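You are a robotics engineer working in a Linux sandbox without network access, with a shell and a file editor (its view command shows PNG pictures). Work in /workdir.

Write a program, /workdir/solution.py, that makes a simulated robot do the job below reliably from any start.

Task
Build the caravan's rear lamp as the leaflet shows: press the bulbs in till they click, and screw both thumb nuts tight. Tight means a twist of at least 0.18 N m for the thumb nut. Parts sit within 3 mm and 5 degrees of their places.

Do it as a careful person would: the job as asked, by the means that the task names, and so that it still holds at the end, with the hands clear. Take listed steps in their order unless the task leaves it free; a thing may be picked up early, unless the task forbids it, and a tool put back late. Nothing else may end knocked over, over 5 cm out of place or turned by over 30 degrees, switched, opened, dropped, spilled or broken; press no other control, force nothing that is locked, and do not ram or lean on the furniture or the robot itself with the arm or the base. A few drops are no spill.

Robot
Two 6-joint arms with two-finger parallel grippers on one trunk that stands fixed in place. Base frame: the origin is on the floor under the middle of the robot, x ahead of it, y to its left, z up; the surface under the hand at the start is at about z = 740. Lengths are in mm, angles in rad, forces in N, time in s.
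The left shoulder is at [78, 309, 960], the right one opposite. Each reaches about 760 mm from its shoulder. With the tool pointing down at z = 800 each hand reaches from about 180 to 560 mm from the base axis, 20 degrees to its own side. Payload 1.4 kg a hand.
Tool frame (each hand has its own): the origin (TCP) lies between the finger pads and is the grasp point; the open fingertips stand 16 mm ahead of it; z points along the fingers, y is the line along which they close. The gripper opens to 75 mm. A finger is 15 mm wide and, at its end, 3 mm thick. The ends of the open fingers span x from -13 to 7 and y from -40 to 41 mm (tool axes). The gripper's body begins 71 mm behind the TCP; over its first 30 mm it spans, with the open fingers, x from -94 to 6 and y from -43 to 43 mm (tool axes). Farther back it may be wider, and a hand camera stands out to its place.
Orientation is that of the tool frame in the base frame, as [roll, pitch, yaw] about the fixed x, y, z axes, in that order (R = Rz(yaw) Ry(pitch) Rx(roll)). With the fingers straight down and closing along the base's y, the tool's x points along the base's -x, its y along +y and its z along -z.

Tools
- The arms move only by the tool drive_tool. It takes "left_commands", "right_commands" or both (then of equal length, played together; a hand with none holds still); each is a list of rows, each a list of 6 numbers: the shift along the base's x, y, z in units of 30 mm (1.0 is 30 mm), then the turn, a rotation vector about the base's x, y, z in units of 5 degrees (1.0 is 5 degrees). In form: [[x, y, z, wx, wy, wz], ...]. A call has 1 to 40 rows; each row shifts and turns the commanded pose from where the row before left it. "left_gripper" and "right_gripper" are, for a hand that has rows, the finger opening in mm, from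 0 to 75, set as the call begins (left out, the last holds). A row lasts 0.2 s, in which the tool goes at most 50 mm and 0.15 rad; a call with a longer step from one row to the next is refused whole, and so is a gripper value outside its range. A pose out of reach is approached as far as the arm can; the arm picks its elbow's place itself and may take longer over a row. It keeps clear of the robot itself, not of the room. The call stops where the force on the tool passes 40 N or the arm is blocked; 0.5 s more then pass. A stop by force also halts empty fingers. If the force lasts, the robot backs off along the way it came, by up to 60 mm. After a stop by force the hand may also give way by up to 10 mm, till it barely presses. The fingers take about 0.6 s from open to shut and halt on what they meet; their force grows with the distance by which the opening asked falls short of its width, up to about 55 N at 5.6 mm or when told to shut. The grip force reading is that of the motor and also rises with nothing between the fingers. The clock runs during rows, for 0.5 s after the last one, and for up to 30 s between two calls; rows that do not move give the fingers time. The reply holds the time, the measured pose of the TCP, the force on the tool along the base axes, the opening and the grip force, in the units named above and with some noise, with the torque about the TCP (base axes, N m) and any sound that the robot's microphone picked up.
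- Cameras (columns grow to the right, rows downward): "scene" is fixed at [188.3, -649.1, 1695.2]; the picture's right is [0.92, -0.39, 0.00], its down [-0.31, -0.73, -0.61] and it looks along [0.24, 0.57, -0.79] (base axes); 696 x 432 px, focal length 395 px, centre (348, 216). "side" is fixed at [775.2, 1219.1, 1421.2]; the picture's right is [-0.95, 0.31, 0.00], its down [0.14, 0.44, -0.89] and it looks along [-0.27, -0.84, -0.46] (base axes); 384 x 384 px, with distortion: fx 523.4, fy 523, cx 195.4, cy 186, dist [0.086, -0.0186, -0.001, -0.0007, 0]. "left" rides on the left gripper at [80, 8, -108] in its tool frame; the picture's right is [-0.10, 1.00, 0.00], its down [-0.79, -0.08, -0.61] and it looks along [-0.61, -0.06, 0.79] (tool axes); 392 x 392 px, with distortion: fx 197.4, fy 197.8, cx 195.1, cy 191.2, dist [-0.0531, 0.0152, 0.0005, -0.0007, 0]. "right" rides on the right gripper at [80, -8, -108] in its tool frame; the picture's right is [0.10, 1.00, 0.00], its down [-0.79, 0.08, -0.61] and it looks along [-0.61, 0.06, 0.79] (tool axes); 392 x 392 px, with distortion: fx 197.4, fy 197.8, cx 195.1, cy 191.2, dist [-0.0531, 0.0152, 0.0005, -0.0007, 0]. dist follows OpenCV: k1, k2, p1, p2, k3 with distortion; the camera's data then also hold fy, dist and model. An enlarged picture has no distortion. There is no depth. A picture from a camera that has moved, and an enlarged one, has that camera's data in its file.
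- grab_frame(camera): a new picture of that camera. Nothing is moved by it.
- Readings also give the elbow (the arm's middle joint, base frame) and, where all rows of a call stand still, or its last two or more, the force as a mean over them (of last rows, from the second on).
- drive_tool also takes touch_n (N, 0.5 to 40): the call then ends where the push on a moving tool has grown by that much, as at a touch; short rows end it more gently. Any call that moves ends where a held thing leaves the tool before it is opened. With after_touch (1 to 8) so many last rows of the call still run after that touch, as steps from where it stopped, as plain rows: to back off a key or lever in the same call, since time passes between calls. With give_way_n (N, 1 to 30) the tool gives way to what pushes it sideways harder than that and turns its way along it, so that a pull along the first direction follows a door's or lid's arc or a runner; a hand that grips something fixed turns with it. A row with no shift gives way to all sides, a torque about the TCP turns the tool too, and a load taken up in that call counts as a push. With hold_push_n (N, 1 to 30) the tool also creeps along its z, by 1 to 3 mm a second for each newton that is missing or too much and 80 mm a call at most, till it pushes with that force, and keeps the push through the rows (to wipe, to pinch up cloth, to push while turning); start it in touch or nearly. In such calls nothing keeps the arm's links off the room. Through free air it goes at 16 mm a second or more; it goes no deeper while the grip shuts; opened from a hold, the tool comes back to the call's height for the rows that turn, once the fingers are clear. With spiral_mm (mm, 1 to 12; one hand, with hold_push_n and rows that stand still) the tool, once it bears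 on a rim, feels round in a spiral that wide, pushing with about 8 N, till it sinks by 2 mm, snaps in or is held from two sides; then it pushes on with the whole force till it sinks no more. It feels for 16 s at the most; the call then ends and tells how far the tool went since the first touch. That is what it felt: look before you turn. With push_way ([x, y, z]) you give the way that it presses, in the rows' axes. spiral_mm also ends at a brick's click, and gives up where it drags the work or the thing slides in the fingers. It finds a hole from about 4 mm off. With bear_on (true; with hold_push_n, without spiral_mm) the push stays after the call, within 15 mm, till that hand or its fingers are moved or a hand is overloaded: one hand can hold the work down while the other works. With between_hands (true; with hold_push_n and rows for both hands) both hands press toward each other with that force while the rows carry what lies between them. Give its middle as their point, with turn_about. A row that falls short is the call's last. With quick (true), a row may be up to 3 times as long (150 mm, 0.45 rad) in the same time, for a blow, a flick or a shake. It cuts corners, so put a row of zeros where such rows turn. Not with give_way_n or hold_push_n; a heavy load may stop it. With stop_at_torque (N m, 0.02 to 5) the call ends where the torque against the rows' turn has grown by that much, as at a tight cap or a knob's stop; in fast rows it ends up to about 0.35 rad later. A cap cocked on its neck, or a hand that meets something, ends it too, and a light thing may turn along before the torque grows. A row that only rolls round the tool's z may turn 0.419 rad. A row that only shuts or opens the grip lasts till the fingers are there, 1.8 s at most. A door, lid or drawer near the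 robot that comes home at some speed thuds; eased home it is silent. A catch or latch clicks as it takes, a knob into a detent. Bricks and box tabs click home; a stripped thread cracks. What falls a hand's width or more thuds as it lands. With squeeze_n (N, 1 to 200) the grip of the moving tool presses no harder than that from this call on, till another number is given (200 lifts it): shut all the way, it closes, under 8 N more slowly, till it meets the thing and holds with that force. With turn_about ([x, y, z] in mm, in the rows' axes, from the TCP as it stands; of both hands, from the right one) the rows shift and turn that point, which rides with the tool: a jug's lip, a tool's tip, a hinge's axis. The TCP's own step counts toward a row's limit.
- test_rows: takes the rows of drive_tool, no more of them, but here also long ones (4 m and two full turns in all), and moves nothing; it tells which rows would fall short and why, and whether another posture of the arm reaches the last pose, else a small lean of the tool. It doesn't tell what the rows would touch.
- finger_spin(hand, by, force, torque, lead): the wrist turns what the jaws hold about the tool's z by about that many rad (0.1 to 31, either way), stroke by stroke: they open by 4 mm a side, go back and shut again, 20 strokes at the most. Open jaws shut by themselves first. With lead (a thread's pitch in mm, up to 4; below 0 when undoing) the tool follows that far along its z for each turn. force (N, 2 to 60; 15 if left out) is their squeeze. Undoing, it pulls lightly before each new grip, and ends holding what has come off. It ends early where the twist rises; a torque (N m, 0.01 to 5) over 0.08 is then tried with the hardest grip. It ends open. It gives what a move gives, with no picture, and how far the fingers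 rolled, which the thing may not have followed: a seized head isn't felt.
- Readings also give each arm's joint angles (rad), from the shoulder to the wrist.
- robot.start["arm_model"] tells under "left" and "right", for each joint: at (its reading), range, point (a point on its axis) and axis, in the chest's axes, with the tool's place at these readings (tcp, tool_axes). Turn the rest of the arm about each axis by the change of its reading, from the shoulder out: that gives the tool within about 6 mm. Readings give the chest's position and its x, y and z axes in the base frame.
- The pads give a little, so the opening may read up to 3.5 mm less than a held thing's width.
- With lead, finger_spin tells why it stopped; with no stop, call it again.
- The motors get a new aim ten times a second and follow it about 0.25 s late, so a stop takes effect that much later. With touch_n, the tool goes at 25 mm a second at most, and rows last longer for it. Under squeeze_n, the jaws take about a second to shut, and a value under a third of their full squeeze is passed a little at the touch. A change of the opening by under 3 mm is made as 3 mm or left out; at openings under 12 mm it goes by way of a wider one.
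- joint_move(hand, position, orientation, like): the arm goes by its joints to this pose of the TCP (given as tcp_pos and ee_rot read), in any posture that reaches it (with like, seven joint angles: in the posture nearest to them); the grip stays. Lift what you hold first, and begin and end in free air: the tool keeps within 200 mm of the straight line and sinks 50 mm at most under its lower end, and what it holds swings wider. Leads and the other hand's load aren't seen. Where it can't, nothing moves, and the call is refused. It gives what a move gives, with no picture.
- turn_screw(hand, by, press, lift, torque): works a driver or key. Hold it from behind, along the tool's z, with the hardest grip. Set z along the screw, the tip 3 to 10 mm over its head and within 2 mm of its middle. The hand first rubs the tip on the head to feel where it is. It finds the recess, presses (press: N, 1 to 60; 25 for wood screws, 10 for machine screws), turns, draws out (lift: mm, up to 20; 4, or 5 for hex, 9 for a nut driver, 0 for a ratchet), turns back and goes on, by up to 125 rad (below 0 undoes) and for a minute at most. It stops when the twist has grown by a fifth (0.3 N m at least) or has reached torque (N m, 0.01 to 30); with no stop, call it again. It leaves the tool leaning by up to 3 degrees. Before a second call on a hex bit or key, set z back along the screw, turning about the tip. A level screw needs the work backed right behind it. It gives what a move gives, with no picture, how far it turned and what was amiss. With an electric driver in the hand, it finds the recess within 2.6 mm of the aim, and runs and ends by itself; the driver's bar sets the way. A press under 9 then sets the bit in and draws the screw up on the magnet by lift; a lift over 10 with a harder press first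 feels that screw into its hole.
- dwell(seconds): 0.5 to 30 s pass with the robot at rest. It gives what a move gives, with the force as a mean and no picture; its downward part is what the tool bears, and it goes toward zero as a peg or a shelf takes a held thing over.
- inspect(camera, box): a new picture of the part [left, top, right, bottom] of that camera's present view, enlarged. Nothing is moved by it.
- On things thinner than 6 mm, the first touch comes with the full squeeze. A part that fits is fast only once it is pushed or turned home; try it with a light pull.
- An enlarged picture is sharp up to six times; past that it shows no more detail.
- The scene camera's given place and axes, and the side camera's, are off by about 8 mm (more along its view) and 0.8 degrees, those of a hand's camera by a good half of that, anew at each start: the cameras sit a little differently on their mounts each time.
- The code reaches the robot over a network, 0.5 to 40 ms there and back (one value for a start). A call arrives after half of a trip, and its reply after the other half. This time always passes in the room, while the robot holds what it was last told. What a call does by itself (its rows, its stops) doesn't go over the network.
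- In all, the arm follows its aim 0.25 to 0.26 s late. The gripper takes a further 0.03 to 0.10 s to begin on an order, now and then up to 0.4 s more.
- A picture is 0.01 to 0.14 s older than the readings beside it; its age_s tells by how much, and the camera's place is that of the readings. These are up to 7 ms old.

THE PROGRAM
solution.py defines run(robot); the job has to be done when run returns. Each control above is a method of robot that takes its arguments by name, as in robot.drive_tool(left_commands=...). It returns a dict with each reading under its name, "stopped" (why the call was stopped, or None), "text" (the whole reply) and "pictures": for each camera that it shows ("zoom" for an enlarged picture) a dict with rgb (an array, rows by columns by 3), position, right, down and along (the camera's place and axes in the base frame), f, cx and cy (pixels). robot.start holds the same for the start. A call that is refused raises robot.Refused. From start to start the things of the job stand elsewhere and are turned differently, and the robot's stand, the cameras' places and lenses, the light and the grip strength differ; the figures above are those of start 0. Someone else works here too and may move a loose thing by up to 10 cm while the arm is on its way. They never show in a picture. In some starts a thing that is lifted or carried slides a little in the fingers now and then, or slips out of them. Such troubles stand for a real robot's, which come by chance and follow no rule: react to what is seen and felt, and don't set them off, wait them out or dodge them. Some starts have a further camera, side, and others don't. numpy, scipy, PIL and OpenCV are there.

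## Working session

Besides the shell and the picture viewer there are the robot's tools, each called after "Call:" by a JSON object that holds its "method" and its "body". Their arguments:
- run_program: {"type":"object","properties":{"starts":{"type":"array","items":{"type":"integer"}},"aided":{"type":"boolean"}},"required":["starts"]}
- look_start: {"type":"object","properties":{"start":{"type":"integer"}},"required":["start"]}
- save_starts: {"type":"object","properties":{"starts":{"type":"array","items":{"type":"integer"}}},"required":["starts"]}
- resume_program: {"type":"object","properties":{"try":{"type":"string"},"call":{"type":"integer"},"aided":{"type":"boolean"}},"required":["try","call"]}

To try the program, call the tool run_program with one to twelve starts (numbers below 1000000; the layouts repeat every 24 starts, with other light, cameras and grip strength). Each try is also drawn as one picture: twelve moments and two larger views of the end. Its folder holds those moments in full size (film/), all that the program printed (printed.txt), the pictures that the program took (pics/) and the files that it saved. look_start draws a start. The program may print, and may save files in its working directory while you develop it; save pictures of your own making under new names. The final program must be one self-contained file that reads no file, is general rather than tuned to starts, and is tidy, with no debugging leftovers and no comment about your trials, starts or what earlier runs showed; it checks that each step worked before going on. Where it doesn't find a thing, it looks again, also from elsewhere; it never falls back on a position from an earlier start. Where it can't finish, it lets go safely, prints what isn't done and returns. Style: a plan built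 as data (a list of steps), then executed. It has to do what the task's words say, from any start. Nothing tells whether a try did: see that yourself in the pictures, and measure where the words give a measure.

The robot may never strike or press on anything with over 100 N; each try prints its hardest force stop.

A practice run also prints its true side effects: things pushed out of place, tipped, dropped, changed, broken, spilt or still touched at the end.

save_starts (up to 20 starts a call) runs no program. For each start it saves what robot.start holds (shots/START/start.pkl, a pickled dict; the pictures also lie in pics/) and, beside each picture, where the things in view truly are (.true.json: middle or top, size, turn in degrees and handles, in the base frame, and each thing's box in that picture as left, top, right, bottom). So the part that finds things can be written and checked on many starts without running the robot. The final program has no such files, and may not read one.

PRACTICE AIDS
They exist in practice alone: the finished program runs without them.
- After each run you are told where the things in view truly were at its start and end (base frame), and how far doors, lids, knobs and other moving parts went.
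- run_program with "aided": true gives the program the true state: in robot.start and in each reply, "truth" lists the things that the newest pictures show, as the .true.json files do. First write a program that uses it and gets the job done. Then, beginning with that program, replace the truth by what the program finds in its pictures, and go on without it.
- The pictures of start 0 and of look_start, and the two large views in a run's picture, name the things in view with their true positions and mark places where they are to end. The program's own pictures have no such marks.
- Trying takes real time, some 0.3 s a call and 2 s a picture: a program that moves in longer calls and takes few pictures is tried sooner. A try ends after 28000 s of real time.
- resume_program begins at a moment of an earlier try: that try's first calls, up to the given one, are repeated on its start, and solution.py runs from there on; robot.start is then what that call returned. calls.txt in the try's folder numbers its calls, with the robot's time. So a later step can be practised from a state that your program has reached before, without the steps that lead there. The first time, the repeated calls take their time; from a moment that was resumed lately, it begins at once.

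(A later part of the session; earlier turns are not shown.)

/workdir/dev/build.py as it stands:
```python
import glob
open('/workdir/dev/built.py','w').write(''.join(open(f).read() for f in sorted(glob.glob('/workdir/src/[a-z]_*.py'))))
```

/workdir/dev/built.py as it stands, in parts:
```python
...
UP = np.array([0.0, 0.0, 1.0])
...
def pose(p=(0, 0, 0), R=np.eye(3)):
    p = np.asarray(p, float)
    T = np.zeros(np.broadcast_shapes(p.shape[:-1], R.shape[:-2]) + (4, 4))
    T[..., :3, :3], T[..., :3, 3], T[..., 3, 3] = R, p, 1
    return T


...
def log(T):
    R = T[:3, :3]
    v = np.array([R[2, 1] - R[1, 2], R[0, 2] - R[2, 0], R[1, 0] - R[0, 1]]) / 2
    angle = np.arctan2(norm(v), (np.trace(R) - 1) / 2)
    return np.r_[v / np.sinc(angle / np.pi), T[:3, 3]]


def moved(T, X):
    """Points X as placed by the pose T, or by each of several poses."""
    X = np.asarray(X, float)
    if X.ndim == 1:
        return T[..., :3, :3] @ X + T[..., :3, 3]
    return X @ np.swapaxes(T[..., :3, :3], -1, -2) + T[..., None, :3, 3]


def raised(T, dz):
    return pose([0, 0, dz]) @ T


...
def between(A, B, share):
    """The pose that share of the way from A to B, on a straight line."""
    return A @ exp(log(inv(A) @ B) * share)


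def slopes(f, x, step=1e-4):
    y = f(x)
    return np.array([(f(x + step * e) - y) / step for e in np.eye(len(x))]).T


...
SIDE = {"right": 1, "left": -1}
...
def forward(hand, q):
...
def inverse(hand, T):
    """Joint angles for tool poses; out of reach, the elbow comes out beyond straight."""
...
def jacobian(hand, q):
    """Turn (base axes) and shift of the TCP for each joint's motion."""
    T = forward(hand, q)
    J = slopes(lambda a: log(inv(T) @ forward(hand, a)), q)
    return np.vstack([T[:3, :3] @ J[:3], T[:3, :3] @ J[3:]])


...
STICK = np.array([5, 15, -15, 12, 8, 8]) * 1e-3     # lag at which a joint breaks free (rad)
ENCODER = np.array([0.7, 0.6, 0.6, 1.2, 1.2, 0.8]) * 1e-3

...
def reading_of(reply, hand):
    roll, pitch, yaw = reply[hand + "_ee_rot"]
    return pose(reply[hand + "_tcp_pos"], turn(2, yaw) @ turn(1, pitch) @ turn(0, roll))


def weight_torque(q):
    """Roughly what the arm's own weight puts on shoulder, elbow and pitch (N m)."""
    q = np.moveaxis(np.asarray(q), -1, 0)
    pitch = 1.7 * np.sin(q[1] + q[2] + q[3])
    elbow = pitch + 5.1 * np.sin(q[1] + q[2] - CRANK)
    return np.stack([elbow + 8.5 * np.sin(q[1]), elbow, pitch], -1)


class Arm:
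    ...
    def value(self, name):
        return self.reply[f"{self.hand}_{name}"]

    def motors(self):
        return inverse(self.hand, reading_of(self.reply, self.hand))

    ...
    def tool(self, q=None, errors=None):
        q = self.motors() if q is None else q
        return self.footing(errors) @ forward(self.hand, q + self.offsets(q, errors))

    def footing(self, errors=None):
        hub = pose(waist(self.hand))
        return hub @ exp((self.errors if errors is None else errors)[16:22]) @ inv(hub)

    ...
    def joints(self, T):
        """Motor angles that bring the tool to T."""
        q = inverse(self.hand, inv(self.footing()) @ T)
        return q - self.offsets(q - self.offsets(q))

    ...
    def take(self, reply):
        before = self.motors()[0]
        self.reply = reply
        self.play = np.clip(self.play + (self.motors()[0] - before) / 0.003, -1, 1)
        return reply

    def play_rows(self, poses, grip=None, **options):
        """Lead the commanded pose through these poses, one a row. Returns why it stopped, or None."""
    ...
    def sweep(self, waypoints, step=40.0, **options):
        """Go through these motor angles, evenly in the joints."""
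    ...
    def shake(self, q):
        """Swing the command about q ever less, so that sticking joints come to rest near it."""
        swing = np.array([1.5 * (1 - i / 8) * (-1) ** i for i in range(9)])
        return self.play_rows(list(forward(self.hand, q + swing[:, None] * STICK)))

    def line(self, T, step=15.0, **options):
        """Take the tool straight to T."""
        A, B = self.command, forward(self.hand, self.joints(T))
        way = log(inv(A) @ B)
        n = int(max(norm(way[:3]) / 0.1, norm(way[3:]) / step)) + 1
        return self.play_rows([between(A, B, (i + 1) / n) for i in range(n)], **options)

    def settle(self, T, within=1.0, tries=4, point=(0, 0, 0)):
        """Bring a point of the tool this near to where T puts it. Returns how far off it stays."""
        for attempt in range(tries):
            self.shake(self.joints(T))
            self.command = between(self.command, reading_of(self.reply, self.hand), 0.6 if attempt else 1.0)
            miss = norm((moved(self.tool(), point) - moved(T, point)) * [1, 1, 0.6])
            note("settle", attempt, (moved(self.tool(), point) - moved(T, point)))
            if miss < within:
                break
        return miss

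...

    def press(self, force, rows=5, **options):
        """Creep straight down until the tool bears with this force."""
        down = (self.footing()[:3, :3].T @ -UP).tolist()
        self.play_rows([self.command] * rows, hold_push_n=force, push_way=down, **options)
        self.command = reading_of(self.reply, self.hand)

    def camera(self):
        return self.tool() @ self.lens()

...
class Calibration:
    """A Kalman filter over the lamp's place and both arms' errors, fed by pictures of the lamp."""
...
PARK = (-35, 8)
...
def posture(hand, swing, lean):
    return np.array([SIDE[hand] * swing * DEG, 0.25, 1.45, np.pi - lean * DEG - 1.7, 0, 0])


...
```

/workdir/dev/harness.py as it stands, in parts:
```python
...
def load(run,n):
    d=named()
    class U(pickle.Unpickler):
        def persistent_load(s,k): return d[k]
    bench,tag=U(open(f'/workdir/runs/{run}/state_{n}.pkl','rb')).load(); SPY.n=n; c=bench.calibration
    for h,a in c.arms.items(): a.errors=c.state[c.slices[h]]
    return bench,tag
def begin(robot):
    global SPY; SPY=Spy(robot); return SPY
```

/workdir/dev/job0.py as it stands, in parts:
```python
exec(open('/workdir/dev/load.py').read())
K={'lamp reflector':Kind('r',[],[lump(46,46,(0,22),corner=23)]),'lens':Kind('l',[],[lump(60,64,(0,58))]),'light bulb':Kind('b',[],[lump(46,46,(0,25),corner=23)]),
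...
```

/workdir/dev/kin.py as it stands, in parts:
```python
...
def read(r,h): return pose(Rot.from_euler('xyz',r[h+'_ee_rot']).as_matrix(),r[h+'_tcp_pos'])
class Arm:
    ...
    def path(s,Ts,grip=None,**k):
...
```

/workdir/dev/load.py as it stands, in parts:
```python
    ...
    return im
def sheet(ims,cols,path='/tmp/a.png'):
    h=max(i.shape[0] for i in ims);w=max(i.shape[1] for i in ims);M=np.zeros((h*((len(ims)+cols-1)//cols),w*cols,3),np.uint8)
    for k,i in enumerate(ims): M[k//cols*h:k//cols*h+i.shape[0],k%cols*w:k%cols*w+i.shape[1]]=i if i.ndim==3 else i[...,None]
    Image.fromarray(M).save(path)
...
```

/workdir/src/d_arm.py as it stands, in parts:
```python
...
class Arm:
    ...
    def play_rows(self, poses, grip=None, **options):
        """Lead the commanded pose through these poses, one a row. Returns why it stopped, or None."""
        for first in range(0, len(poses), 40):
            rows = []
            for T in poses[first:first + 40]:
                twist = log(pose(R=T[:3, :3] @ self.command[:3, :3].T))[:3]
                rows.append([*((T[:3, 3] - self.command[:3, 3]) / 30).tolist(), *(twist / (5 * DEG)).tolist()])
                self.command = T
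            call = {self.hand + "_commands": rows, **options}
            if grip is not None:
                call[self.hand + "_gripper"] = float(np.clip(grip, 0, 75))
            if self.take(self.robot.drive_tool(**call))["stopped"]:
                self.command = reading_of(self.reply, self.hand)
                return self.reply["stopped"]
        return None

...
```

```bash
cd /workdir
cat > solution.py <<'EOF'
import sys,pickle; sys.path.insert(0,'/workdir/dev')
import harness as H
from built import *
def run(robot):
    spy=H.begin(robot); cal=Calibration(spy); L=[]
    rng=np.random.default_rng(0)
    for arm in cal.arms.values():
        for q0 in ([0.3,0.75,1.1,1.25,0,0],[0.0,0.3,1.8,0.9,0.2,1.0],[0.4,0.8,1.2,0.4,0,0]):
            q0=np.array(q0); q0[0]*=SIDE[arm.hand]
            T0=forward(arm.hand,q0); T0[2,3]=max(T0[2,3],900); q0=inverse(arm.hand,T0)
            arm.sweep([q0])
            q=q0
            for i in range(14):
                b=q0+rng.uniform(-1,1,6)*np.array([.05,.06,.09,.09,.06,.08]); n=[3,6,12][i%3]
                before=arm.motors()
                arm.play_rows(list(forward(arm.hand,np.linspace(q,b,n+1)[1:]))); m=arm.motors()
                arm.play_rows([arm.command]*2)
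                L.append(dict(h=arm.hand,cmd=b,last=q,before=before,m=m,m2=arm.motors(),n=n)); q=b
        arm.sweep([posture(arm.hand,*PARK)])
    pickle.dump(L,open('lag.pkl','wb'))
EOF
```

```text
(no output)
```

Call:
{"method": "run_program", "body": {"starts": [0,1]}}

```text
start 0: the program ran to its end; ended at 266 s after 176 calls; force stops 0; side effects: none; picture: runs/011_start0/film.png
truly, at the start (base frame, mm): lamp reflector middle [647.0, 442.0, 751.0], turned -9.0 degrees; orange lens middle [373.0, -143.0, 769.0], turned -35.0 degrees; lamp reflector middle [538.0, 494.0, 751.0], turned -49.0 degrees; red lens middle [347.0, 253.0, 769.0], turned 174.0 degrees; lamp reflector middle [433.0, -240.0, 751.0], turned 173.0 degrees; white lens middle [459.0, 268.0, 769.0], turned 157.0 degrees; lamp reflector middle [569.0, -275.0, 751.0], turned -87.0 degrees; red lens middle [660.0, -311.0, 769.0], turned -58.0 degrees; lens frame middle [669.0, -37.0, 746.0], turned -94.0 degrees; light bulb middle [655.0, -399.0, 751.0], turned -30.0 degrees; light bulb middle [547.0, -526.0, 751.0], turned -63.0 degrees; light bulb middle [492.0, -278.0, 751.0], turned -134.0 degrees; light bulb middle [379.0, -306.0, 751.0], turned -179.0 degrees; thumb nut middle [581.0, 305.0, 748.0], turned -55.0 degrees; thumb nut middle [687.0, 302.0, 748.0], turned 67.0 degrees; bulb holder middle [540.0, -405.0, 748.0], turned -90.0 degrees
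truly, at the end (base frame, mm): lamp reflector middle [647.0, 442.0, 751.0], turned -9.0 degrees; orange lens middle [373.0, -143.0, 769.0], turned -35.0 degrees; lamp reflector middle [538.0, 494.0, 751.0], turned -49.0 degrees; red lens middle [347.0, 253.0, 769.0], turned 174.0 degrees; lamp reflector middle [433.0, -240.0, 751.0], turned 173.0 degrees; white lens middle [459.0, 268.0, 769.0], turned 157.0 degrees; lamp reflector middle [569.0, -275.0, 751.0], turned -87.0 degrees; red lens middle [660.0, -311.0, 769.0], turned -58.0 degrees; lens frame middle [669.0, -37.0, 746.0], turned -94.0 degrees; light bulb middle [655.0, -399.0, 751.0], turned -30.0 degrees; light bulb middle [547.0, -526.0, 751.0], turned -63.0 degrees; light bulb middle [492.0, -278.0, 751.0], turned -134.0 degrees; light bulb middle [379.0, -306.0, 751.0], turned -179.0 degrees; thumb nut middle [581.0, 305.0, 748.0], turned -55.0 degrees; thumb nut middle [687.0, 302.0, 748.0], turned 67.0 degrees; bulb holder middle [540.0, -405.0, 748.0], turned -90.0 degrees

start 1: the program ran to its end; ended at 265 s after 176 calls; force stops 0; side effects: none; picture: runs/011_start1/film.png
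truly, at the start (base frame, mm): lamp reflector middle [673.0, 331.0, 751.0], turned 49.0 degrees; orange lens middle [394.0, 60.0, 769.0], turned -69.0 degrees; lamp reflector middle [441.0, 567.0, 751.0], turned 98.0 degrees; red lens middle [649.0, 448.0, 769.0], turned 105.0 degrees; lamp reflector middle [683.0, -3.0, 751.0], turned -8.0 degrees; white lens middle [518.0, 444.0, 769.0], turned 7.0 degrees; lamp reflector middle [291.0, 30.0, 751.0], turned -52.0 degrees; red lens middle [301.0, -263.0, 769.0], turned -1.0 degrees; lens frame middle [587.0, 100.0, 746.0], turned 90.0 degrees; light bulb middle [717.0, -248.0, 751.0], turned 77.0 degrees; light bulb middle [454.0, -221.0, 751.0], turned -117.0 degrees; light bulb middle [528.0, -126.0, 751.0], turned -64.0 degrees; light bulb middle [410.0, -145.0, 751.0], turned -89.0 degrees; thumb nut middle [361.0, 232.0, 748.0], turned -62.0 degrees; thumb nut middle [388.0, 462.0, 748.0], turned -12.0 degrees; bulb holder middle [540.0, -305.0, 748.0], turned -90.0 degrees
truly, at the end (base frame, mm): lamp reflector middle [673.0, 331.0, 751.0], turned 49.0 degrees; orange lens middle [394.0, 60.0, 769.0], turned -69.0 degrees; lamp reflector middle [441.0, 567.0, 751.0], turned 98.0 degrees; red lens middle [649.0, 448.0, 769.0], turned 105.0 degrees; lamp reflector middle [683.0, -3.0, 751.0], turned -8.0 degrees; white lens middle [518.0, 444.0, 769.0], turned 7.0 degrees; lamp reflector middle [291.0, 30.0, 751.0], turned -52.0 degrees; red lens middle [301.0, -263.0, 769.0], turned -1.0 degrees; lens frame middle [587.0, 100.0, 746.0], turned 90.0 degrees; light bulb middle [717.0, -248.0, 751.0], turned 77.0 degrees; light bulb middle [454.0, -221.0, 751.0], turned -117.0 degrees; light bulb middle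 [528.0, -126.0, 751.0], turned -64.0 degrees; light bulb middle [410.0, -145.0, 751.0], turned -89.0 degrees; thumb nut middle [361.0, 232.0, 748.0], turned -62.0 degrees; thumb nut middle [388.0, 462.0, 748.0], turned -12.0 degrees; bulb holder middle [540.0, -305.0, 748.0], turned -90.0 degrees
```

```bash
cd /workdir && cat > /tmp/l1.py <<'EOF'
exec(open('/workdir/dev/load.py').read())
import matplotlib; matplotlib.use('Agg'); import matplotlib.pyplot as plt
fig,ax=plt.subplots(2,6,figsize=(15,5))
for s in (0,1):
    L=pickle.load(open(f'/workdir/runs/011_start{s}/lag.pkl','rb'))
    for hi,h in enumerate(('right','left')):
        M=[l for l in L if l['h']==h]
        d=np.array([l['m']-l['before'] for l in M])*1e3; e=np.array([l['cmd']-l['m'] for l in M])*1e3; e2=np.array([l['m2']-l['m'] for l in M])*1e3
        for j in range(6):
            ax[s,j].scatter(d[:,j],e[:,j],c=[['r','orange','m'],['b','c','g']][hi][0:1]*14+[['r','orange','m'],['b','c','g']][hi][1:2]*14+[['r','orange','m'],['b','c','g']][hi][2:3]*14,s=7); ax[s,j].grid(True)
        print(s,h,'creep after',np.abs(e2).mean(0),np.abs(e2).max(0))
plt.tight_layout(); plt.savefig('/tmp/a.png',dpi=80)
EOF
python /tmp/l1.py
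```

```text
Traceback (most recent call last):
  File "/tmp/l1.py", line 2, in <module>
    import matplotlib; matplotlib.use('Agg'); import matplotlib.pyplot as plt
    ^^^^^^^^^^^^^^^^^
ModuleNotFoundError: No module named 'matplotlib'
```

```bash
cd /workdir && cat > /tmp/l1.py <<'EOF'
exec(open('/workdir/dev/load.py').read())
np.set_printoptions(precision=1)
for s in (0,1):
    L=pickle.load(open(f'/workdir/runs/011_start{s}/lag.pkl','rb'))
    for hi,h in enumerate(('right','left')):
        M=[l for l in L if l['h']==h]
        d=np.array([l['m']-l['before'] for l in M])*1e3; e=np.array([l['cmd']-l['m'] for l in M])*1e3; e2=np.array([l['m2']-l['m'] for l in M])*1e3
        print(s,h,'creep after',np.abs(e2).mean(0),np.abs(e2).max(0))
        for p in range(3):
            D,E=d[14*p:14*p+14],e[14*p:14*p+14]; out=[]
            for j in range(6):
                up,dn=E[D[:,j]>4,j],E[D[:,j]<-4,j]
                out.append(f'{(up.mean()-dn.mean())/2:5.1f} b{(up.mean()+dn.mean())/2:5.1f} s{np.r_[up-up.mean(),dn-dn.mean()].std():3.1f}')
            print('  ',' | '.join(out), weight_torque(M[14*p]['m']))
EOF
python /tmp/l1.py
```

```text
0 right creep after [0.4 0.5 1.2 0.9 0.7 0.5] [1.8 2.8 4.8 3.2 8.3 3.3]
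     3.7 b  0.7 s2.0 |  10.4 b -0.8 s4.2 |  10.0 b -4.1 s4.7 |   4.7 b  1.3 s5.4 |   6.7 b -0.1 s2.3 |   5.5 b -0.8 s2.1 [11.1  5.5  0.4]
     4.6 b  1.7 s2.2 |  11.0 b -0.7 s2.2 |   8.5 b -4.9 s5.1 |   7.6 b  2.7 s3.4 |   7.1 b  1.4 s2.1 |   5.3 b  0.7 s3.1 [7.5 4.9 0. ]
     4.3 b -0.6 s1.6 |  13.1 b -0.6 s2.8 |   9.9 b -3.7 s4.8 |   4.2 b -1.2 s3.6 |   6.8 b -0.4 s2.8 |   6.0 b  0.5 s2.1 [12.1  6.1  1.1]
0 left creep after [0.4 0.7 1.2 0.9 0.5 0.4] [1.6 2.7 4.6 3.5 4.7 2.3]
     3.3 b  0.7 s1.0 |  14.6 b -6.2 s3.3 |   8.9 b  6.6 s6.4 |   7.5 b -4.0 s4.5 |   7.0 b  0.3 s1.4 |   6.5 b -1.1 s3.2 [11.   5.1  0. ]
     2.9 b -0.1 s1.6 |  10.2 b -5.2 s3.2 |  10.1 b  4.5 s3.7 |   7.2 b -3.4 s2.6 |   6.5 b  0.5 s2.9 |   6.6 b -1.2 s2.5 [7.8 5.2 0.3]
     3.0 b -0.6 s1.6 |  15.3 b -5.1 s3.7 |   7.2 b  3.8 s4.7 |   6.6 b -2.6 s3.7 |   6.6 b -1.5 s2.7 |   6.9 b -1.4 s2.7 [12.2  6.2  1.2]
1 right creep after [0.6 0.9 1.1 1.3 0.9 0.8] [2.1 5.5 4.6 5.5 4.8 5.8]
     5.0 b -1.2 s2.0 |  11.1 b -0.3 s7.9 |   5.5 b -3.9 s5.7 |   5.8 b  2.6 s4.0 |   6.2 b -1.6 s3.0 |   7.5 b  0.6 s1.9 [11.1  5.5  0.4]
     3.4 b -1.0 s1.5 |  11.9 b -2.6 s3.5 |   8.1 b -4.2 s7.6 |   6.6 b  3.2 s4.8 |   6.1 b -0.4 s2.6 |   7.3 b  0.9 s2.9 [7.5 4.9 0. ]
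     4.6 b -0.9 s2.1 |  12.5 b -2.4 s6.1 |   8.4 b -5.4 s7.7 |   4.4 b  1.7 s2.9 |   6.4 b  0.1 s3.5 |   6.8 b  2.5 s2.5 [12.1  6.1  1.1]
1 left creep after [0.3 0.6 1.2 1.3 0.5 0.5] [ 1.4  2.7  4.9 10.3  3.   2.9]
     3.7 b -1.2 s1.5 |  14.5 b -4.1 s3.6 |   9.2 b  3.9 s6.8 |   5.7 b -0.6 s4.9 |   7.3 b -0.6 s2.0 |   6.9 b -1.6 s2.8 [11.1  5.1  0. ]
     3.2 b -2.7 s2.4 |  12.3 b -3.3 s3.4 |   7.1 b  2.1 s4.7 |   7.7 b -2.2 s5.6 |   6.7 b -0.2 s2.1 |   7.2 b -0.7 s3.1 [7.8 5.2 0.3]
     3.2 b -1.9 s1.4 |  13.8 b -4.1 s5.8 |   9.8 b  3.3 s6.8 |   6.7 b -2.4 s6.5 |   6.5 b -2.2 s3.0 |   7.2 b -2.9 s3.3 [12.2  6.2  1.2]
```

```bash
cd /workdir && python - <<'EOF'
import re
p='src/d_arm.py'; s=open(p).read()
s=s.replace('''ENCODER =''','''LAG = np.array([4, 12.5, 9, 6, 6.5, 6.5]) * 1e-3    # and by which it trails once it moves
ENCODER =''',1)
a=s.index('    def line(self'); b=s.index('    def settle(')
s=s[:a]+'''    def line(self, T, step=15.0, **options):
        """Take the tool straight to T, each joint commanded ahead by what it trails."""
        A, B = reading_of(self.reply, self.hand), forward(self.hand, self.joints(T))
        way = log(inv(A) @ B)
        n = int(max(norm(way[:3]) / 0.1, norm(way[3:]) / step)) + 1
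        q = inverse(self.hand, np.array([between(A, B, i / n) for i in range(n + 1)]))
        ahead = LAG * np.tanh(np.diff(q, axis=0) * n / 0.005)
        return self.play_rows(list(forward(self.hand, q[1:] + ahead)), **options)

'''+s[b:]
a=s.index('    def press(self'); b=s.index('    def camera(self)')
s=s[:a]+'''    def press(self, force, rows=5, lead=True, **options):
        """Creep straight down until the tool bears with this force; the push stays until relax."""
        if lead:
            q = self.motors()
            self.play_rows([forward(self.hand, q + LAG * np.tanh((self.joints(raised(self.tool(), -5)) - q) / 0.003))])
        down = (self.footing()[:3, :3].T @ -UP).tolist()
        return self.play_rows([self.command] * rows, hold_push_n=force, push_way=down, **options)

    def relax(self):
        """Command the pose that the tool has, so that it no longer pushes."""
        self.take(self.robot.joint_move(hand=self.hand, position=self.value("tcp_pos"), orientation=self.value("ee_rot"),
                                        like=self.value("joint angles")))
        self.command = reading_of(self.reply, self.hand)

'''+s[b:]
open(p,'w').write(s)
EOF
python dev/build.py; cat > solution.py <<'EOF'
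import sys; sys.path.insert(0,'/workdir/dev')
import harness as H
from built import *
def run(robot):
    note=H.note; spy=H.begin(robot); bench,_=H.load('009_start0',167); spy.n=189
    arm=bench.arms[1]; arm.reply=robot.start; arm.command=reading_of(robot.start,'left'); T=arm.tool()
    for off in ((0,0),(2,0),(-2,0),(0,2.5),(0,-3),(3,3),(-4,-1),(0,0)):
        P=pose([*off,0])@T; arm.settle(P,0.7,4); t=spy.t
        arm.press(8,spiral_mm=5)
        note('RESULT',off,(arm.tool()-T)[:3,3],spy.t-t,[l for l in arm.reply['text'].split('\n') if 'touch' in l or 'spiral' in l or 'stopped' in l],arm.value('force'))
        arm.relax(); note('relaxed',(arm.tool()-T)[:3,3],arm.value('force'))
        A=arm.tool(); arm.line(raised(A,T[2,3]-A[2,3]+3),step=5); note('up',(arm.tool()-T)[:3,3])
EOF
```

```text
(no output)
```

Call:
{"method": "resume_program", "body": {"try": "009_start0", "call": 189}}

```text
start 0: the program ran to its end; ended at 488 s after 60 calls; force stops 0; side effects: lmp reflector2 is still touched; picture: runs/012_start0/film.png
truly, at the start (base frame, mm): lamp reflector middle [647.0, 442.0, 751.0], turned -9.0 degrees; orange lens middle [373.0, -143.0, 769.0], turned -35.0 degrees; lamp reflector middle [538.0, 494.0, 751.0], turned -49.0 degrees; red lens middle [347.0, 253.0, 769.0], turned 174.0 degrees; lamp reflector middle [433.0, -240.0, 751.0], turned 173.0 degrees; white lens middle [459.0, 268.0, 769.0], turned 157.0 degrees; lamp reflector middle [569.0, -275.0, 751.0], turned -87.0 degrees; red lens middle [660.0, -311.0, 769.0], turned -58.0 degrees; lens frame middle [669.0, -37.0, 746.0], turned -94.0 degrees; light bulb middle [655.0, -399.0, 751.0], turned -30.0 degrees; light bulb middle [547.0, -526.0, 751.0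], turned -63.0 degrees; light bulb middle [492.0, -278.0, 751.0], turned -134.0 degrees; light bulb middle [379.0, -306.0, 751.0], turned -179.0 degrees; thumb nut middle [581.0, 305.0, 748.0], turned -55.0 degrees; thumb nut middle [687.0, 302.0, 748.0], turned 67.0 degrees; bulb holder middle [540.0, -405.0, 748.0], turned -90.0 degrees
truly, at the end (base frame, mm): lamp reflector middle [647.0, 442.0, 751.0], turned -9.0 degrees; orange lens middle [373.0, -143.0, 769.0], turned -35.0 degrees; lamp reflector middle [493.0, 94.0, 794.0], turned -56.0 degrees; red lens middle [347.0, 253.0, 769.0], turned 174.0 degrees; lamp reflector middle [433.0, -240.0, 751.0], turned 173.0 degrees; white lens middle [459.0, 268.0, 769.0], turned 157.0 degrees; lamp reflector middle [569.0, -275.0, 751.0], turned -87.0 degrees; red lens middle [660.0, -311.0, 769.0], turned -58.0 degrees; lens frame middle [669.0, -37.0, 746.0], turned -94.0 degrees; light bulb middle [655.0, -399.0, 751.0], turned -30.0 degrees; light bulb middle [547.0, -526.0, 751.0], turned -63.0 degrees; light bulb middle [492.0, -278.0, 751.0], turned -134.0 degrees; light bulb middle [379.0, -306.0, 751.0], turned -179.0 degrees; thumb nut middle [581.0, 305.0, 748.0], turned -55.0 degrees; thumb nut middle [687.0, 302.0, 748.0], turned 67.0 degrees; bulb holder middle [540.0, -405.0, 748.0], turned -90.0 degrees
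```

```bash
cd /workdir && cut -c1-250 runs/012_start0/log.txt
```

```text
#190 271s settle 0 [-1.5  1.2 -2. ]
#191 274s settle 1 [ 1.4 -1.3 -0.5]
#192 276s settle 2 [-0.3  0.1 -1.7]
#193 278s settle 3 [-0.  -0.6 -0.6]
#195 298s RESULT (0, 0) [ -0.4  -1.9 -19.8] 19.50 ['the left tool went since the first touch: [-0.2, -0.1, -0.3]'] [3.7, -1.0, 10.3]
#196 299s relaxed [ -0.1  -0.9 -18.3] [-1.0, 1.5, 0.9]
#197 300s up [ 0.6 -1.4 -0.6]
#198 303s settle 0 [-0.8 -3.   0.9]
#199 305s settle 1 [-0.5  0.6 -1.4]
#200 307s settle 2 [-0.2  0.1 -1. ]
#202 326s RESULT (2, 0) [  0.2  -0.3 -19.6] 19.30 ['the left tool went since the first touch: [-0.6, -0.3, 0.3]'] [4.2, -1.4, 10.2]
#203 327s relaxed [  0.6   0.2 -18.1] [-0.9, -0.5, 1.2]
#204 329s up [-0.1  0.6 -1.8]
#205 331s settle 0 [-1.3 -0.5  0.1]
#206 334s settle 1 [ 0.5 -0.9 -0.6]
#207 336s settle 2 [-0.8  0.5 -3.1]
#208 338s settle 3 [ 0.7 -0.3 -0.9]
#210 358s RESULT (-2, 0) [ -1.9  -1.3 -19.5] 19.30 ['the left tool went since the first touch: [-0.6, 0.0, 0.6]'] [4.6, -2.3, 10.8]
#211 358s relaxed [ -1.3  -0.3 -18.5] [-1.6, 0.6, 1.4]
#212 360s up [-2.   0.   0.3]
#213 362s settle 0 [-1.9 -2.3  0.6]
#214 365s settle 1 [ 0.9 -0.5  0.4]
#215 367s settle 2 [-1.3  0.9 -4.7]
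#216 369s settle 3 [-1.2  0.5 -3.5]
#218 378s STOPPED stopped in row 5 (left hand): it sank and bears again, or is held from two sides; the commanded pose is now the measured one
#218 378s RESULT (0, 2.5) [  0.8   0.5 -18.8] 8.70 ['the left tool went since the first touch: [1.6, -3.6, -13.5]', 'stopped in row 5 (left hand): it sank and bears again, or is held from two sides; the commanded pose is now the measured one'] [1.0, 
#219 379s relaxed [  0.9   0.5 -18.7] [-0.3, 0.7, 0.0]
#220 380s up [-0.5  1.1 -0.5]
#221 383s settle 0 [ 0.5 -0.2 -0. ]
#223 401s RESULT (0, -3) [-0.2 -1.3 -6.8] 18.20 ['the left tool went since the first touch: [0.1, 0.0, 0.4]'] [0.2, -1.2, 9.5]
#224 402s relaxed [ 0.5 -1.5 -5. ] [-2.1, -0.1, 1.5]
#225 403s up [ 0.  -1.3  0.7]
#226 405s settle 0 [-2.  -1.1 -0.2]
#227 407s settle 1 [ 0.2  0.2 -2.3]
#228 410s settle 2 [ 0.2  0.2 -2.2]
#229 412s settle 3 [-0.4  0.8 -1. ]
#231 431s RESULT (3, 3) [ 3.1  5.6 -6.7] 18.70 ['the left tool went since the first touch: [0.0, -0.1, 1.1]'] [2.4, -2.4, 11.1]
#232 431s relaxed [ 3.3  5.5 -4.7] [1.8, -1.0, 1.7]
#233 432s up [ 1.5  6.3 -1.2]
#234 435s settle 0 [0.5 0.8 1.2]
#235 437s settle 1 [-0.3  0.5 -2. ]
#236 439s settle 2 [-1.6  0.6 -4.6]
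#237 442s settle 3 [-0.8  0.1 -2. ]
#239 454s STOPPED stopped in row 5 (left hand): it sank and bears again, or is held from two sides; the commanded pose is now the measured one
#239 454s RESULT (-4, -1) [ -1.   -0.2 -17.2] 12.50 ['the left tool went since the first touch: [3.5, 2.0, -11.8]', 'stopped in row 5 (left hand): it sank and bears again, or is held from two sides; the commanded pose is now the measured one'] [0.1, 
#240 455s relaxed [ -0.7   0.1 -17. ] [0.4, 0.0, -0.2]
#241 456s up [-1.6  0.5 -0.9]
#242 459s settle 0 [ 0.2 -2.3  2. ]
#243 461s settle 1 [-2.4  0.6 -3.9]
#244 463s settle 2 [-0.6  0.  -3. ]
#245 466s settle 3 [ 0.1  0.4 -0.4]
#247 485s RESULT (0, 0) [ -0.4   0.4 -19.4] 19.50 ['the left tool went since the first touch: [-0.7, -0.4, 0.8]'] [2.9, -2.9, 11.4]
#248 486s relaxed [  0.3   0.4 -17.9] [2.2, -1.6, 2.0]
#249 488s up [-1.2  1.7 -1.4]
```

```bash
cd /workdir
cat > solution.py <<'EOF'
import sys,pickle; sys.path.insert(0,'/workdir/dev')
import harness as H
from built import *
def run(robot):
    note=H.note; spy=H.begin(robot); bench,_=H.load('009_start0',167); spy.n=189
    arm=bench.arms[1]; arm.reply=robot.start; arm.command=reading_of(robot.start,'left'); T=arm.tool()
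    arm.press(6,15); arm.relax(); q0=arm.motors(); L=[]; rng=np.random.default_rng(0); note((arm.tool()-T)[:3,3])
    for i in range(40):
        q=q0+rng.uniform(-1,1,6)*[.04,.04,.04,.04,.04,.04]+np.array([0,.06,.04,0,0,0])
        arm.play_rows([forward('left',q)]*4)
        L.append((q,arm.motors(),arm.value('force'),arm.value('ft_torque'),arm.value('mean force')))
    pickle.dump(L,open('k.pkl','wb')); arm.relax()
EOF
cat > /tmp/k1.py <<'EOF'
exec(open('/workdir/dev/load.py').read())
L=pickle.load(open('/workdir/runs/013_start0/k.pkl','rb'))
D=np.array([l[0]-l[1] for l in L]); Tq=np.array([-jacobian('left',l[1]).T@np.r_[np.array(l[3])*1000,l[2]]/1000 for l in L])
for j in range(6):
    k,b=np.polyfit(D[:,j],Tq[:,j],1); print(j,round(k,1),round(b,2),round((Tq[:,j]-k*D[:,j]-b).std(),3),round(D[:,j].std(),4))
EOF
```

```text
(no output)
```

Call:
{"method": "resume_program", "body": {"try": "009_start0", "call": 189}}

```text
start 0: the program crashed; ended at 276 s after 5 calls; force stops 0; side effects: lmp reflector2 is still touched; picture: runs/013_start0/film.png
truly, at the start (base frame, mm): lamp reflector middle [647.0, 442.0, 751.0], turned -9.0 degrees; orange lens middle [373.0, -143.0, 769.0], turned -35.0 degrees; lamp reflector middle [538.0, 494.0, 751.0], turned -49.0 degrees; red lens middle [347.0, 253.0, 769.0], turned 174.0 degrees; lamp reflector middle [433.0, -240.0, 751.0], turned 173.0 degrees; white lens middle [459.0, 268.0, 769.0], turned 157.0 degrees; lamp reflector middle [569.0, -275.0, 751.0], turned -87.0 degrees; red lens middle [660.0, -311.0, 769.0], turned -58.0 degrees; lens frame middle [669.0, -37.0, 746.0], turned -94.0 degrees; light bulb middle [655.0, -399.0, 751.0], turned -30.0 degrees; light bulb middle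 [547.0, -526.0, 751.0], turned -63.0 degrees; light bulb middle [492.0, -278.0, 751.0], turned -134.0 degrees; light bulb middle [379.0, -306.0, 751.0], turned -179.0 degrees; thumb nut middle [581.0, 305.0, 748.0], turned -55.0 degrees; thumb nut middle [687.0, 302.0, 748.0], turned 67.0 degrees; bulb holder middle [540.0, -405.0, 748.0], turned -90.0 degrees
truly, at the end (base frame, mm): lamp reflector middle [647.0, 442.0, 751.0], turned -9.0 degrees; orange lens middle [373.0, -143.0, 769.0], turned -35.0 degrees; lamp reflector middle [496.0, 93.0, 776.0], turned -59.0 degrees; red lens middle [347.0, 253.0, 769.0], turned 174.0 degrees; lamp reflector middle [433.0, -240.0, 751.0], turned 173.0 degrees; white lens middle [459.0, 268.0, 769.0], turned 157.0 degrees; lamp reflector middle [569.0, -275.0, 751.0], turned -87.0 degrees; red lens middle [660.0, -311.0, 769.0], turned -58.0 degrees; lens frame middle [669.0, -37.0, 746.0], turned -94.0 degrees; light bulb middle [655.0, -399.0, 751.0], turned -30.0 degrees; light bulb middle [547.0, -526.0, 751.0], turned -63.0 degrees; light bulb middle [492.0, -278.0, 751.0], turned -134.0 degrees; light bulb middle [379.0, -306.0, 751.0], turned -179.0 degrees; thumb nut middle [581.0, 305.0, 748.0], turned -55.0 degrees; thumb nut middle [687.0, 302.0, 748.0], turned 67.0 degrees; bulb holder middle [540.0, -405.0, 748.0], turned -90.0 degrees
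Traceback (most recent call last):
  File "solution.py", line 10, in run
    arm.play_rows([forward('left',q)]*4)
    ~~~~~~~~~~~~~^^^^^^^^^^^^^^^^^^^^^^^
  File "/workdir/dev/built.py", line 469, in play_rows
    if self.take(self.robot.drive_tool(**call))["stopped"]:
                 ~~~~~~~~~~~~~~~~~~~~~^^^^^^^^
  File "/workdir/dev/harness.py", line 11, in call
    r=fn(**k); s.n+=1; s.t=r.get('time_s',s.t)
Refused: row 1 steps farther than a row can; nothing moved
```

```bash
cd /workdir && cat runs/013_start0/log.txt; python /tmp/k1.py
```

```text
#192 274s [  0.1   0.5 -17.7]Traceback (most recent call last):
  File "/tmp/k1.py", line 2, in <module>
    L=pickle.load(open('/workdir/runs/013_start0/k.pkl','rb'))
                  ~~~~^^^^^^^^^^^^^^^^^^^^^^^^^^^^^^^^^^^^^^^
FileNotFoundError: [Errno 2] No such file or directory: '/workdir/runs/013_start0/k.pkl'
```

```bash
cd /workdir && python - <<'EOF'
p='src/d_arm.py'; s=open(p).read()
s=s.replace('''Returns why it stopped, or None."""
        for first in range(0, len(poses), 40):
            rows = []
            for T in poses[first:first + 40]:''','''Returns why it stopped, or None."""
        path = [self.command]
        for T in poses:
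            A, way = path[-1], log(inv(path[-1]) @ T)
            n = int(max(norm(way[:3]) / 0.14, norm(way[3:]) / 48)) + 1
            path += [between(A, T, i / n) for i in range(1, n)] + [T]
        for first in range(1, len(path), 40):
            rows = []
            for T in path[first:first + 40]:''')
open(p,'w').write(s)
EOF
python dev/build.py
```

```text
(no output)
```

Call:
{"method": "resume_program", "body": {"try": "009_start0", "call": 189}}

```text
start 0: the program ran to its end; ended at 329 s after 44 calls; force stops 0; side effects: lmp reflector2 is still touched; picture: runs/014_start0/film.png
truly, at the start (base frame, mm): lamp reflector middle [647.0, 442.0, 751.0], turned -9.0 degrees; orange lens middle [373.0, -143.0, 769.0], turned -35.0 degrees; lamp reflector middle [538.0, 494.0, 751.0], turned -49.0 degrees; red lens middle [347.0, 253.0, 769.0], turned 174.0 degrees; lamp reflector middle [433.0, -240.0, 751.0], turned 173.0 degrees; white lens middle [459.0, 268.0, 769.0], turned 157.0 degrees; lamp reflector middle [569.0, -275.0, 751.0], turned -87.0 degrees; red lens middle [660.0, -311.0, 769.0], turned -58.0 degrees; lens frame middle [669.0, -37.0, 746.0], turned -94.0 degrees; light bulb middle [655.0, -399.0, 751.0], turned -30.0 degrees; light bulb middle [547.0, -526.0, 751.0], turned -63.0 degrees; light bulb middle [492.0, -278.0, 751.0], turned -134.0 degrees; light bulb middle [379.0, -306.0, 751.0], turned -179.0 degrees; thumb nut middle [581.0, 305.0, 748.0], turned -55.0 degrees; thumb nut middle [687.0, 302.0, 748.0], turned 67.0 degrees; bulb holder middle [540.0, -405.0, 748.0], turned -90.0 degrees
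truly, at the end (base frame, mm): lamp reflector middle [647.0, 442.0, 751.0], turned -9.0 degrees; orange lens middle [373.0, -143.0, 769.0], turned -35.0 degrees; lamp reflector middle [494.0, 94.0, 777.0], turned -60.0 degrees; red lens middle [347.0, 253.0, 769.0], turned 174.0 degrees; lamp reflector middle [433.0, -240.0, 751.0], turned 173.0 degrees; white lens middle [459.0, 268.0, 769.0], turned 157.0 degrees; lamp reflector middle [569.0, -275.0, 751.0], turned -87.0 degrees; red lens middle [660.0, -311.0, 769.0], turned -58.0 degrees; lens frame middle [669.0, -37.0, 746.0], turned -94.0 degrees; light bulb middle [655.0, -399.0, 751.0], turned -30.0 degrees; light bulb middle [547.0, -526.0, 751.0], turned -63.0 degrees; light bulb middle [492.0, -278.0, 751.0], turned -134.0 degrees; light bulb middle [379.0, -306.0, 751.0], turned -179.0 degrees; thumb nut middle [581.0, 305.0, 748.0], turned -55.0 degrees; thumb nut middle [687.0, 302.0, 748.0], turned 67.0 degrees; bulb holder middle [540.0, -405.0, 748.0], turned -90.0 degrees
```

```bash
cd /workdir && cat runs/014_start0/log.txt; sed -i s/013/014/ /tmp/k1.py; python /tmp/k1.py
```

```text
#192 274s [ -0.6   0.6 -17.8]
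0 62.3 0.17 0.298 0.0146
1 73.0 0.43 1.205 0.0218
2 78.7 -0.26 0.994 0.0158
3 16.1 -0.17 0.723 0.0217
4 11.6 -0.06 0.149 0.0149
5 6.9 0.01 0.12 0.0144
```

```bash
cd /workdir && cat >> /tmp/k1.py <<'EOF'
A=np.c_[D,np.ones(len(D))]; X=np.linalg.lstsq(A,Tq,rcond=None)[0]; print(X.T.round(1)); print((Tq-A@X).std(0))
F=np.array([np.r_[l[3],l[4]] for l in L]); 
K=np.array([80,80,80,40,10,10.])
for k4 in (10,20,40):
    K[3]=k4
    P=np.array([-np.linalg.solve(jacobian('left',l[1]).T*[1,1,1,1e-3,1e-3,1e-3],K*(l[0]-l[1])) for l in L])
    print(k4,[np.polyfit(P[:,i],F[:,i],1).round(2).tolist() for i in range(6)],np.array([np.corrcoef(P[:,i],F[:,i])[0,1] for i in range(6)]))
EOF
python /tmp/k1.py | tail -11
```

```text
5 6.9 0.01 0.12 0.0144
[[63.8  1.9  6.5  1.5  3.7  7.3 -0.2]
 [30.1 54.7 60.9  6.1 32.3  9.3 -1.3]
 [21.6 21.5 60.4 16.2 33.3 13.2 -1.6]
 [ 8.7 -9.9 31.8 15.7 19.9 11.  -1. ]
 [-9.   0.3  1.   0.3  6.4 -1.9  0. ]
 [-1.2  1.8 -4.2 -1.6 -4.4  4.   0.1]]
[0.25 0.56 0.71 0.48 0.09 0.08]
10 [[0.02, -0.07], [-0.0, 0.01], [0.03, -0.0], [0.15, -0.4], [0.18, -0.9], [1.04, -0.6]] [ 0.33 -0.    0.17  0.52  0.51  0.96]
20 [[0.02, -0.07], [0.0, 0.01], [0.03, -0.0], [0.14, -0.33], [0.17, -0.96], [1.01, -0.02]] [0.34 0.   0.17 0.49 0.49 0.94]
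40 [[0.02, -0.07], [0.0, 0.01], [0.03, -0.0], [0.13, -0.2], [0.15, -1.08], [0.79, 2.49]] [0.34 0.01 0.17 0.44 0.42 0.81]
```

```bash
cd /workdir && python - <<'EOF'
p='src/d_arm.py'; s=open(p).read()
s=s.replace('''ENCODER =''','''STIFF = np.array([80, 80, 80, 15, 10, 10]) * 1e3    # N mm for each rad that a joint is held from its command
ENCODER =''',1)
s=s.replace('''    def relax(self):''','''    def bearing(self, T, force, point):
        """The command with which the tool, held up at T, bears straight down on a point of it with this force."""
        q = self.joints(T)
        return q - force * slopes(lambda a: moved(forward(self.hand, a), point), q)[2] / STIFF

    def relax(self):''')
open(p,'w').write(s)
EOF
python dev/build.py; cat > solution.py <<'EOF'
import sys,pickle; sys.path.insert(0,'/workdir/dev')
import harness as H
from built import *
def run(robot):
    note=H.note; spy=H.begin(robot); bench,_=H.load('009_start0',167); spy.n=189
    arm=bench.arms[1]; arm.reply=robot.start; arm.command=reading_of(robot.start,'left'); T=arm.tool(); foot=np.array([-2,0,20.])
    rng=np.random.default_rng(0)
    for trial in range(20):
        a=rng.uniform(0,7); err=np.r_[np.cos(a),np.sin(a),0]*[0,1.5,2.5,0][trial%4]
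        arm.line(pose(np.r_[rng.uniform(-4,4,2),4])@T); out=[]
        for k in range(8):
            b=k*2.4; off=np.r_[np.cos(b),np.sin(b),0]*min(0.9*k**.5,3)
            arm.shake(arm.bearing(pose(err+off+[0,0,-4.3])@T,[2,4][trial%2 if trial%4 in(0,3) else 0],foot)); d=(arm.tool()-T)[:3,3]; out.append(str(d))
            if d[2]<-7.5: break
        note('RESULT',err,k+1,' '.join(out))
        arm.relax(); A=arm.tool(); arm.line(raised(A,T[2,3]-A[2,3]+4),step=5)
EOF
```

```text
(no output)
```

Call:
{"method": "resume_program", "body": {"try": "009_start0", "call": 189}}

```text
start 0: the program ran to its end; ended at 486 s after 130 calls; force stops 0; side effects: lmp reflector2 is still touched; picture: runs/015_start0/film.png
truly, at the start (base frame, mm): lamp reflector middle [647.0, 442.0, 751.0], turned -9.0 degrees; orange lens middle [373.0, -143.0, 769.0], turned -35.0 degrees; lamp reflector middle [538.0, 494.0, 751.0], turned -49.0 degrees; red lens middle [347.0, 253.0, 769.0], turned 174.0 degrees; lamp reflector middle [433.0, -240.0, 751.0], turned 173.0 degrees; white lens middle [459.0, 268.0, 769.0], turned 157.0 degrees; lamp reflector middle [569.0, -275.0, 751.0], turned -87.0 degrees; red lens middle [660.0, -311.0, 769.0], turned -58.0 degrees; lens frame middle [669.0, -37.0, 746.0], turned -94.0 degrees; light bulb middle [655.0, -399.0, 751.0], turned -30.0 degrees; light bulb middle [547.0, -526.0, 751.0], turned -63.0 degrees; light bulb middle [492.0, -278.0, 751.0], turned -134.0 degrees; light bulb middle [379.0, -306.0, 751.0], turned -179.0 degrees; thumb nut middle [581.0, 305.0, 748.0], turned -55.0 degrees; thumb nut middle [687.0, 302.0, 748.0], turned 67.0 degrees; bulb holder middle [540.0, -405.0, 748.0],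 turned -90.0 degrees
truly, at the end (base frame, mm): lamp reflector middle [647.0, 442.0, 751.0], turned -9.0 degrees; orange lens middle [373.0, -143.0, 769.0], turned -35.0 degrees; lamp reflector middle [489.0, 93.0, 793.0], turned -58.0 degrees; red lens middle [347.0, 253.0, 769.0], turned 174.0 degrees; lamp reflector middle [433.0, -240.0, 751.0], turned 173.0 degrees; white lens middle [459.0, 268.0, 769.0], turned 157.0 degrees; lamp reflector middle [569.0, -275.0, 751.0], turned -87.0 degrees; red lens middle [660.0, -311.0, 769.0], turned -58.0 degrees; lens frame middle [669.0, -37.0, 746.0], turned -94.0 degrees; light bulb middle [655.0, -399.0, 751.0], turned -30.0 degrees; light bulb middle [547.0, -526.0, 751.0], turned -63.0 degrees; light bulb middle [492.0, -278.0, 751.0], turned -134.0 degrees; light bulb middle [379.0, -306.0, 751.0], turned -179.0 degrees; thumb nut middle [581.0, 305.0, 748.0], turned -55.0 degrees; thumb nut middle [687.0, 302.0, 748.0], turned 67.0 degrees; bulb holder middle [540.0, -405.0, 748.0], turned -90.0 degrees
```

```bash
cd /workdir && cut -c1-210 runs/015_start0/log.txt
```

```text
#192 274s RESULT [-0. -0.  0.] 2 [-0.7 -1.4 -5.5] [-1.4 -0.6 -9.8]
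#196 279s RESULT [1.5 0.2 0. ] 1 [-0.6  1.1 -8. ]
#200 284s RESULT [-1.1 -2.2  0. ] 1 [-1.4 -0.6 -9.7]
#204 289s RESULT [0. 0. 0.] 1 [ -2.   -0.2 -17.7]
#211 302s RESULT [ 0. -0.  0.] 4 [-3.1  0.2 -4.3] [-3.   0.2 -4.3] [-1.  -0.7 -5.9] [-1.1 -0.3 -8.9]
#215 307s RESULT [0.5 1.4 0. ] 1 [ -1.1   1.  -10.3]
#223 321s RESULT [-1.3  2.2  0. ] 5 [-3.  -0.1 -4.4] [-3.2  0.4 -4.5] [-2.5 -0.1 -4.5] [-1.1  1.6 -7.2] [ -1.2   1.1 -12.7]
#229 331s RESULT [0. 0. 0.] 3 [-2.5  1.1 -5.1] [-2.8  1.5 -5.2] [ -1.5   0.3 -10.8]
#234 338s RESULT [-0. -0.  0.] 2 [-1.5  0.5 -6.2] [-1.7  0.3 -8.3]
#238 343s RESULT [1.3 0.8 0. ] 1 [-0.6  1.  -9.7]
#249 365s RESULT [ 0.3 -2.5  0. ] 8 [ 1.  -3.7 -4.5] [ 0.3 -3.3 -4.6] [-0.  -3.4 -4.8] [ 0.  -2.8 -4.7] [-0.1 -3.1 -4.5] [ 0.9 -3.6 -4.9] [ 0.6 -2.8 -4.7] [-0.4 -3.8 -4.8]
#260 386s RESULT [ 0. -0.  0.] 8 [-3.9 -0.9 -5.6] [-3.8 -0.7 -5.5] [-3.6 -1.  -5.6] [-3.3 -0.6 -5.5] [-3.6 -0.5 -5.4] [-2.7 -0.7 -5.5] [-3.  -0.3 -5.5] [-3.3 -1.3 -5.3]
#264 391s RESULT [-0. -0.  0.] 1 [ -1.3   0.5 -11.4]
#268 396s RESULT [-1.2  0.9  0. ] 1 [-1.   0.2 -9.5]
#279 417s RESULT [-1.3 -2.1  0. ] 8 [-2.4 -1.9 -5.1] [-2.3 -1.9 -5.1] [-1.7 -2.4 -5.1] [-1.3 -1.8 -4.9] [-2.  -2.1 -5. ] [-0.6 -2.6 -5.3] [-2.2 -1.5 -5. ] [-2.1 -2.7 -4.9]
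#288 434s RESULT [ 0. -0.  0.] 6 [-4.3 -1.1 -5.7] [-3.8 -0.2 -5.7] [-3.4 -0.2 -5.9] [-2.9  0.  -5.7] [-3.3 -0.2 -5.9] [ -0.8  -1.  -14.3]
#292 439s RESULT [0. 0. 0.] 1 [-1.   0.2 -9.1]
#296 444s RESULT [-0.2  1.5  0. ] 1 [ -1.5   0.8 -14.4]
#306 463s RESULT [-1.8  1.8  0. ] 7 [-3.1  0.7 -5.4] [-3.   1.6 -5.6] [-2.6  1.  -5.7] [-2.8  1.5 -5.7] [-3.1  1.3 -5.6] [-1.6  0.5 -7.3] [ -1.4   2.1 -11. ]
#317 484s RESULT [ 0. -0.  0.] 8 [-4.2 -0.5 -6.1] [-4.1 -0.1 -6.2] [-4.  -0.  -6.2] [-3.7  0.3 -6.4] [-3.8  0.2 -6.4] [-3.  -0.1 -6.3] [-3.4  0.3 -6.3] [-3.1 -0.5 -6.4]
```

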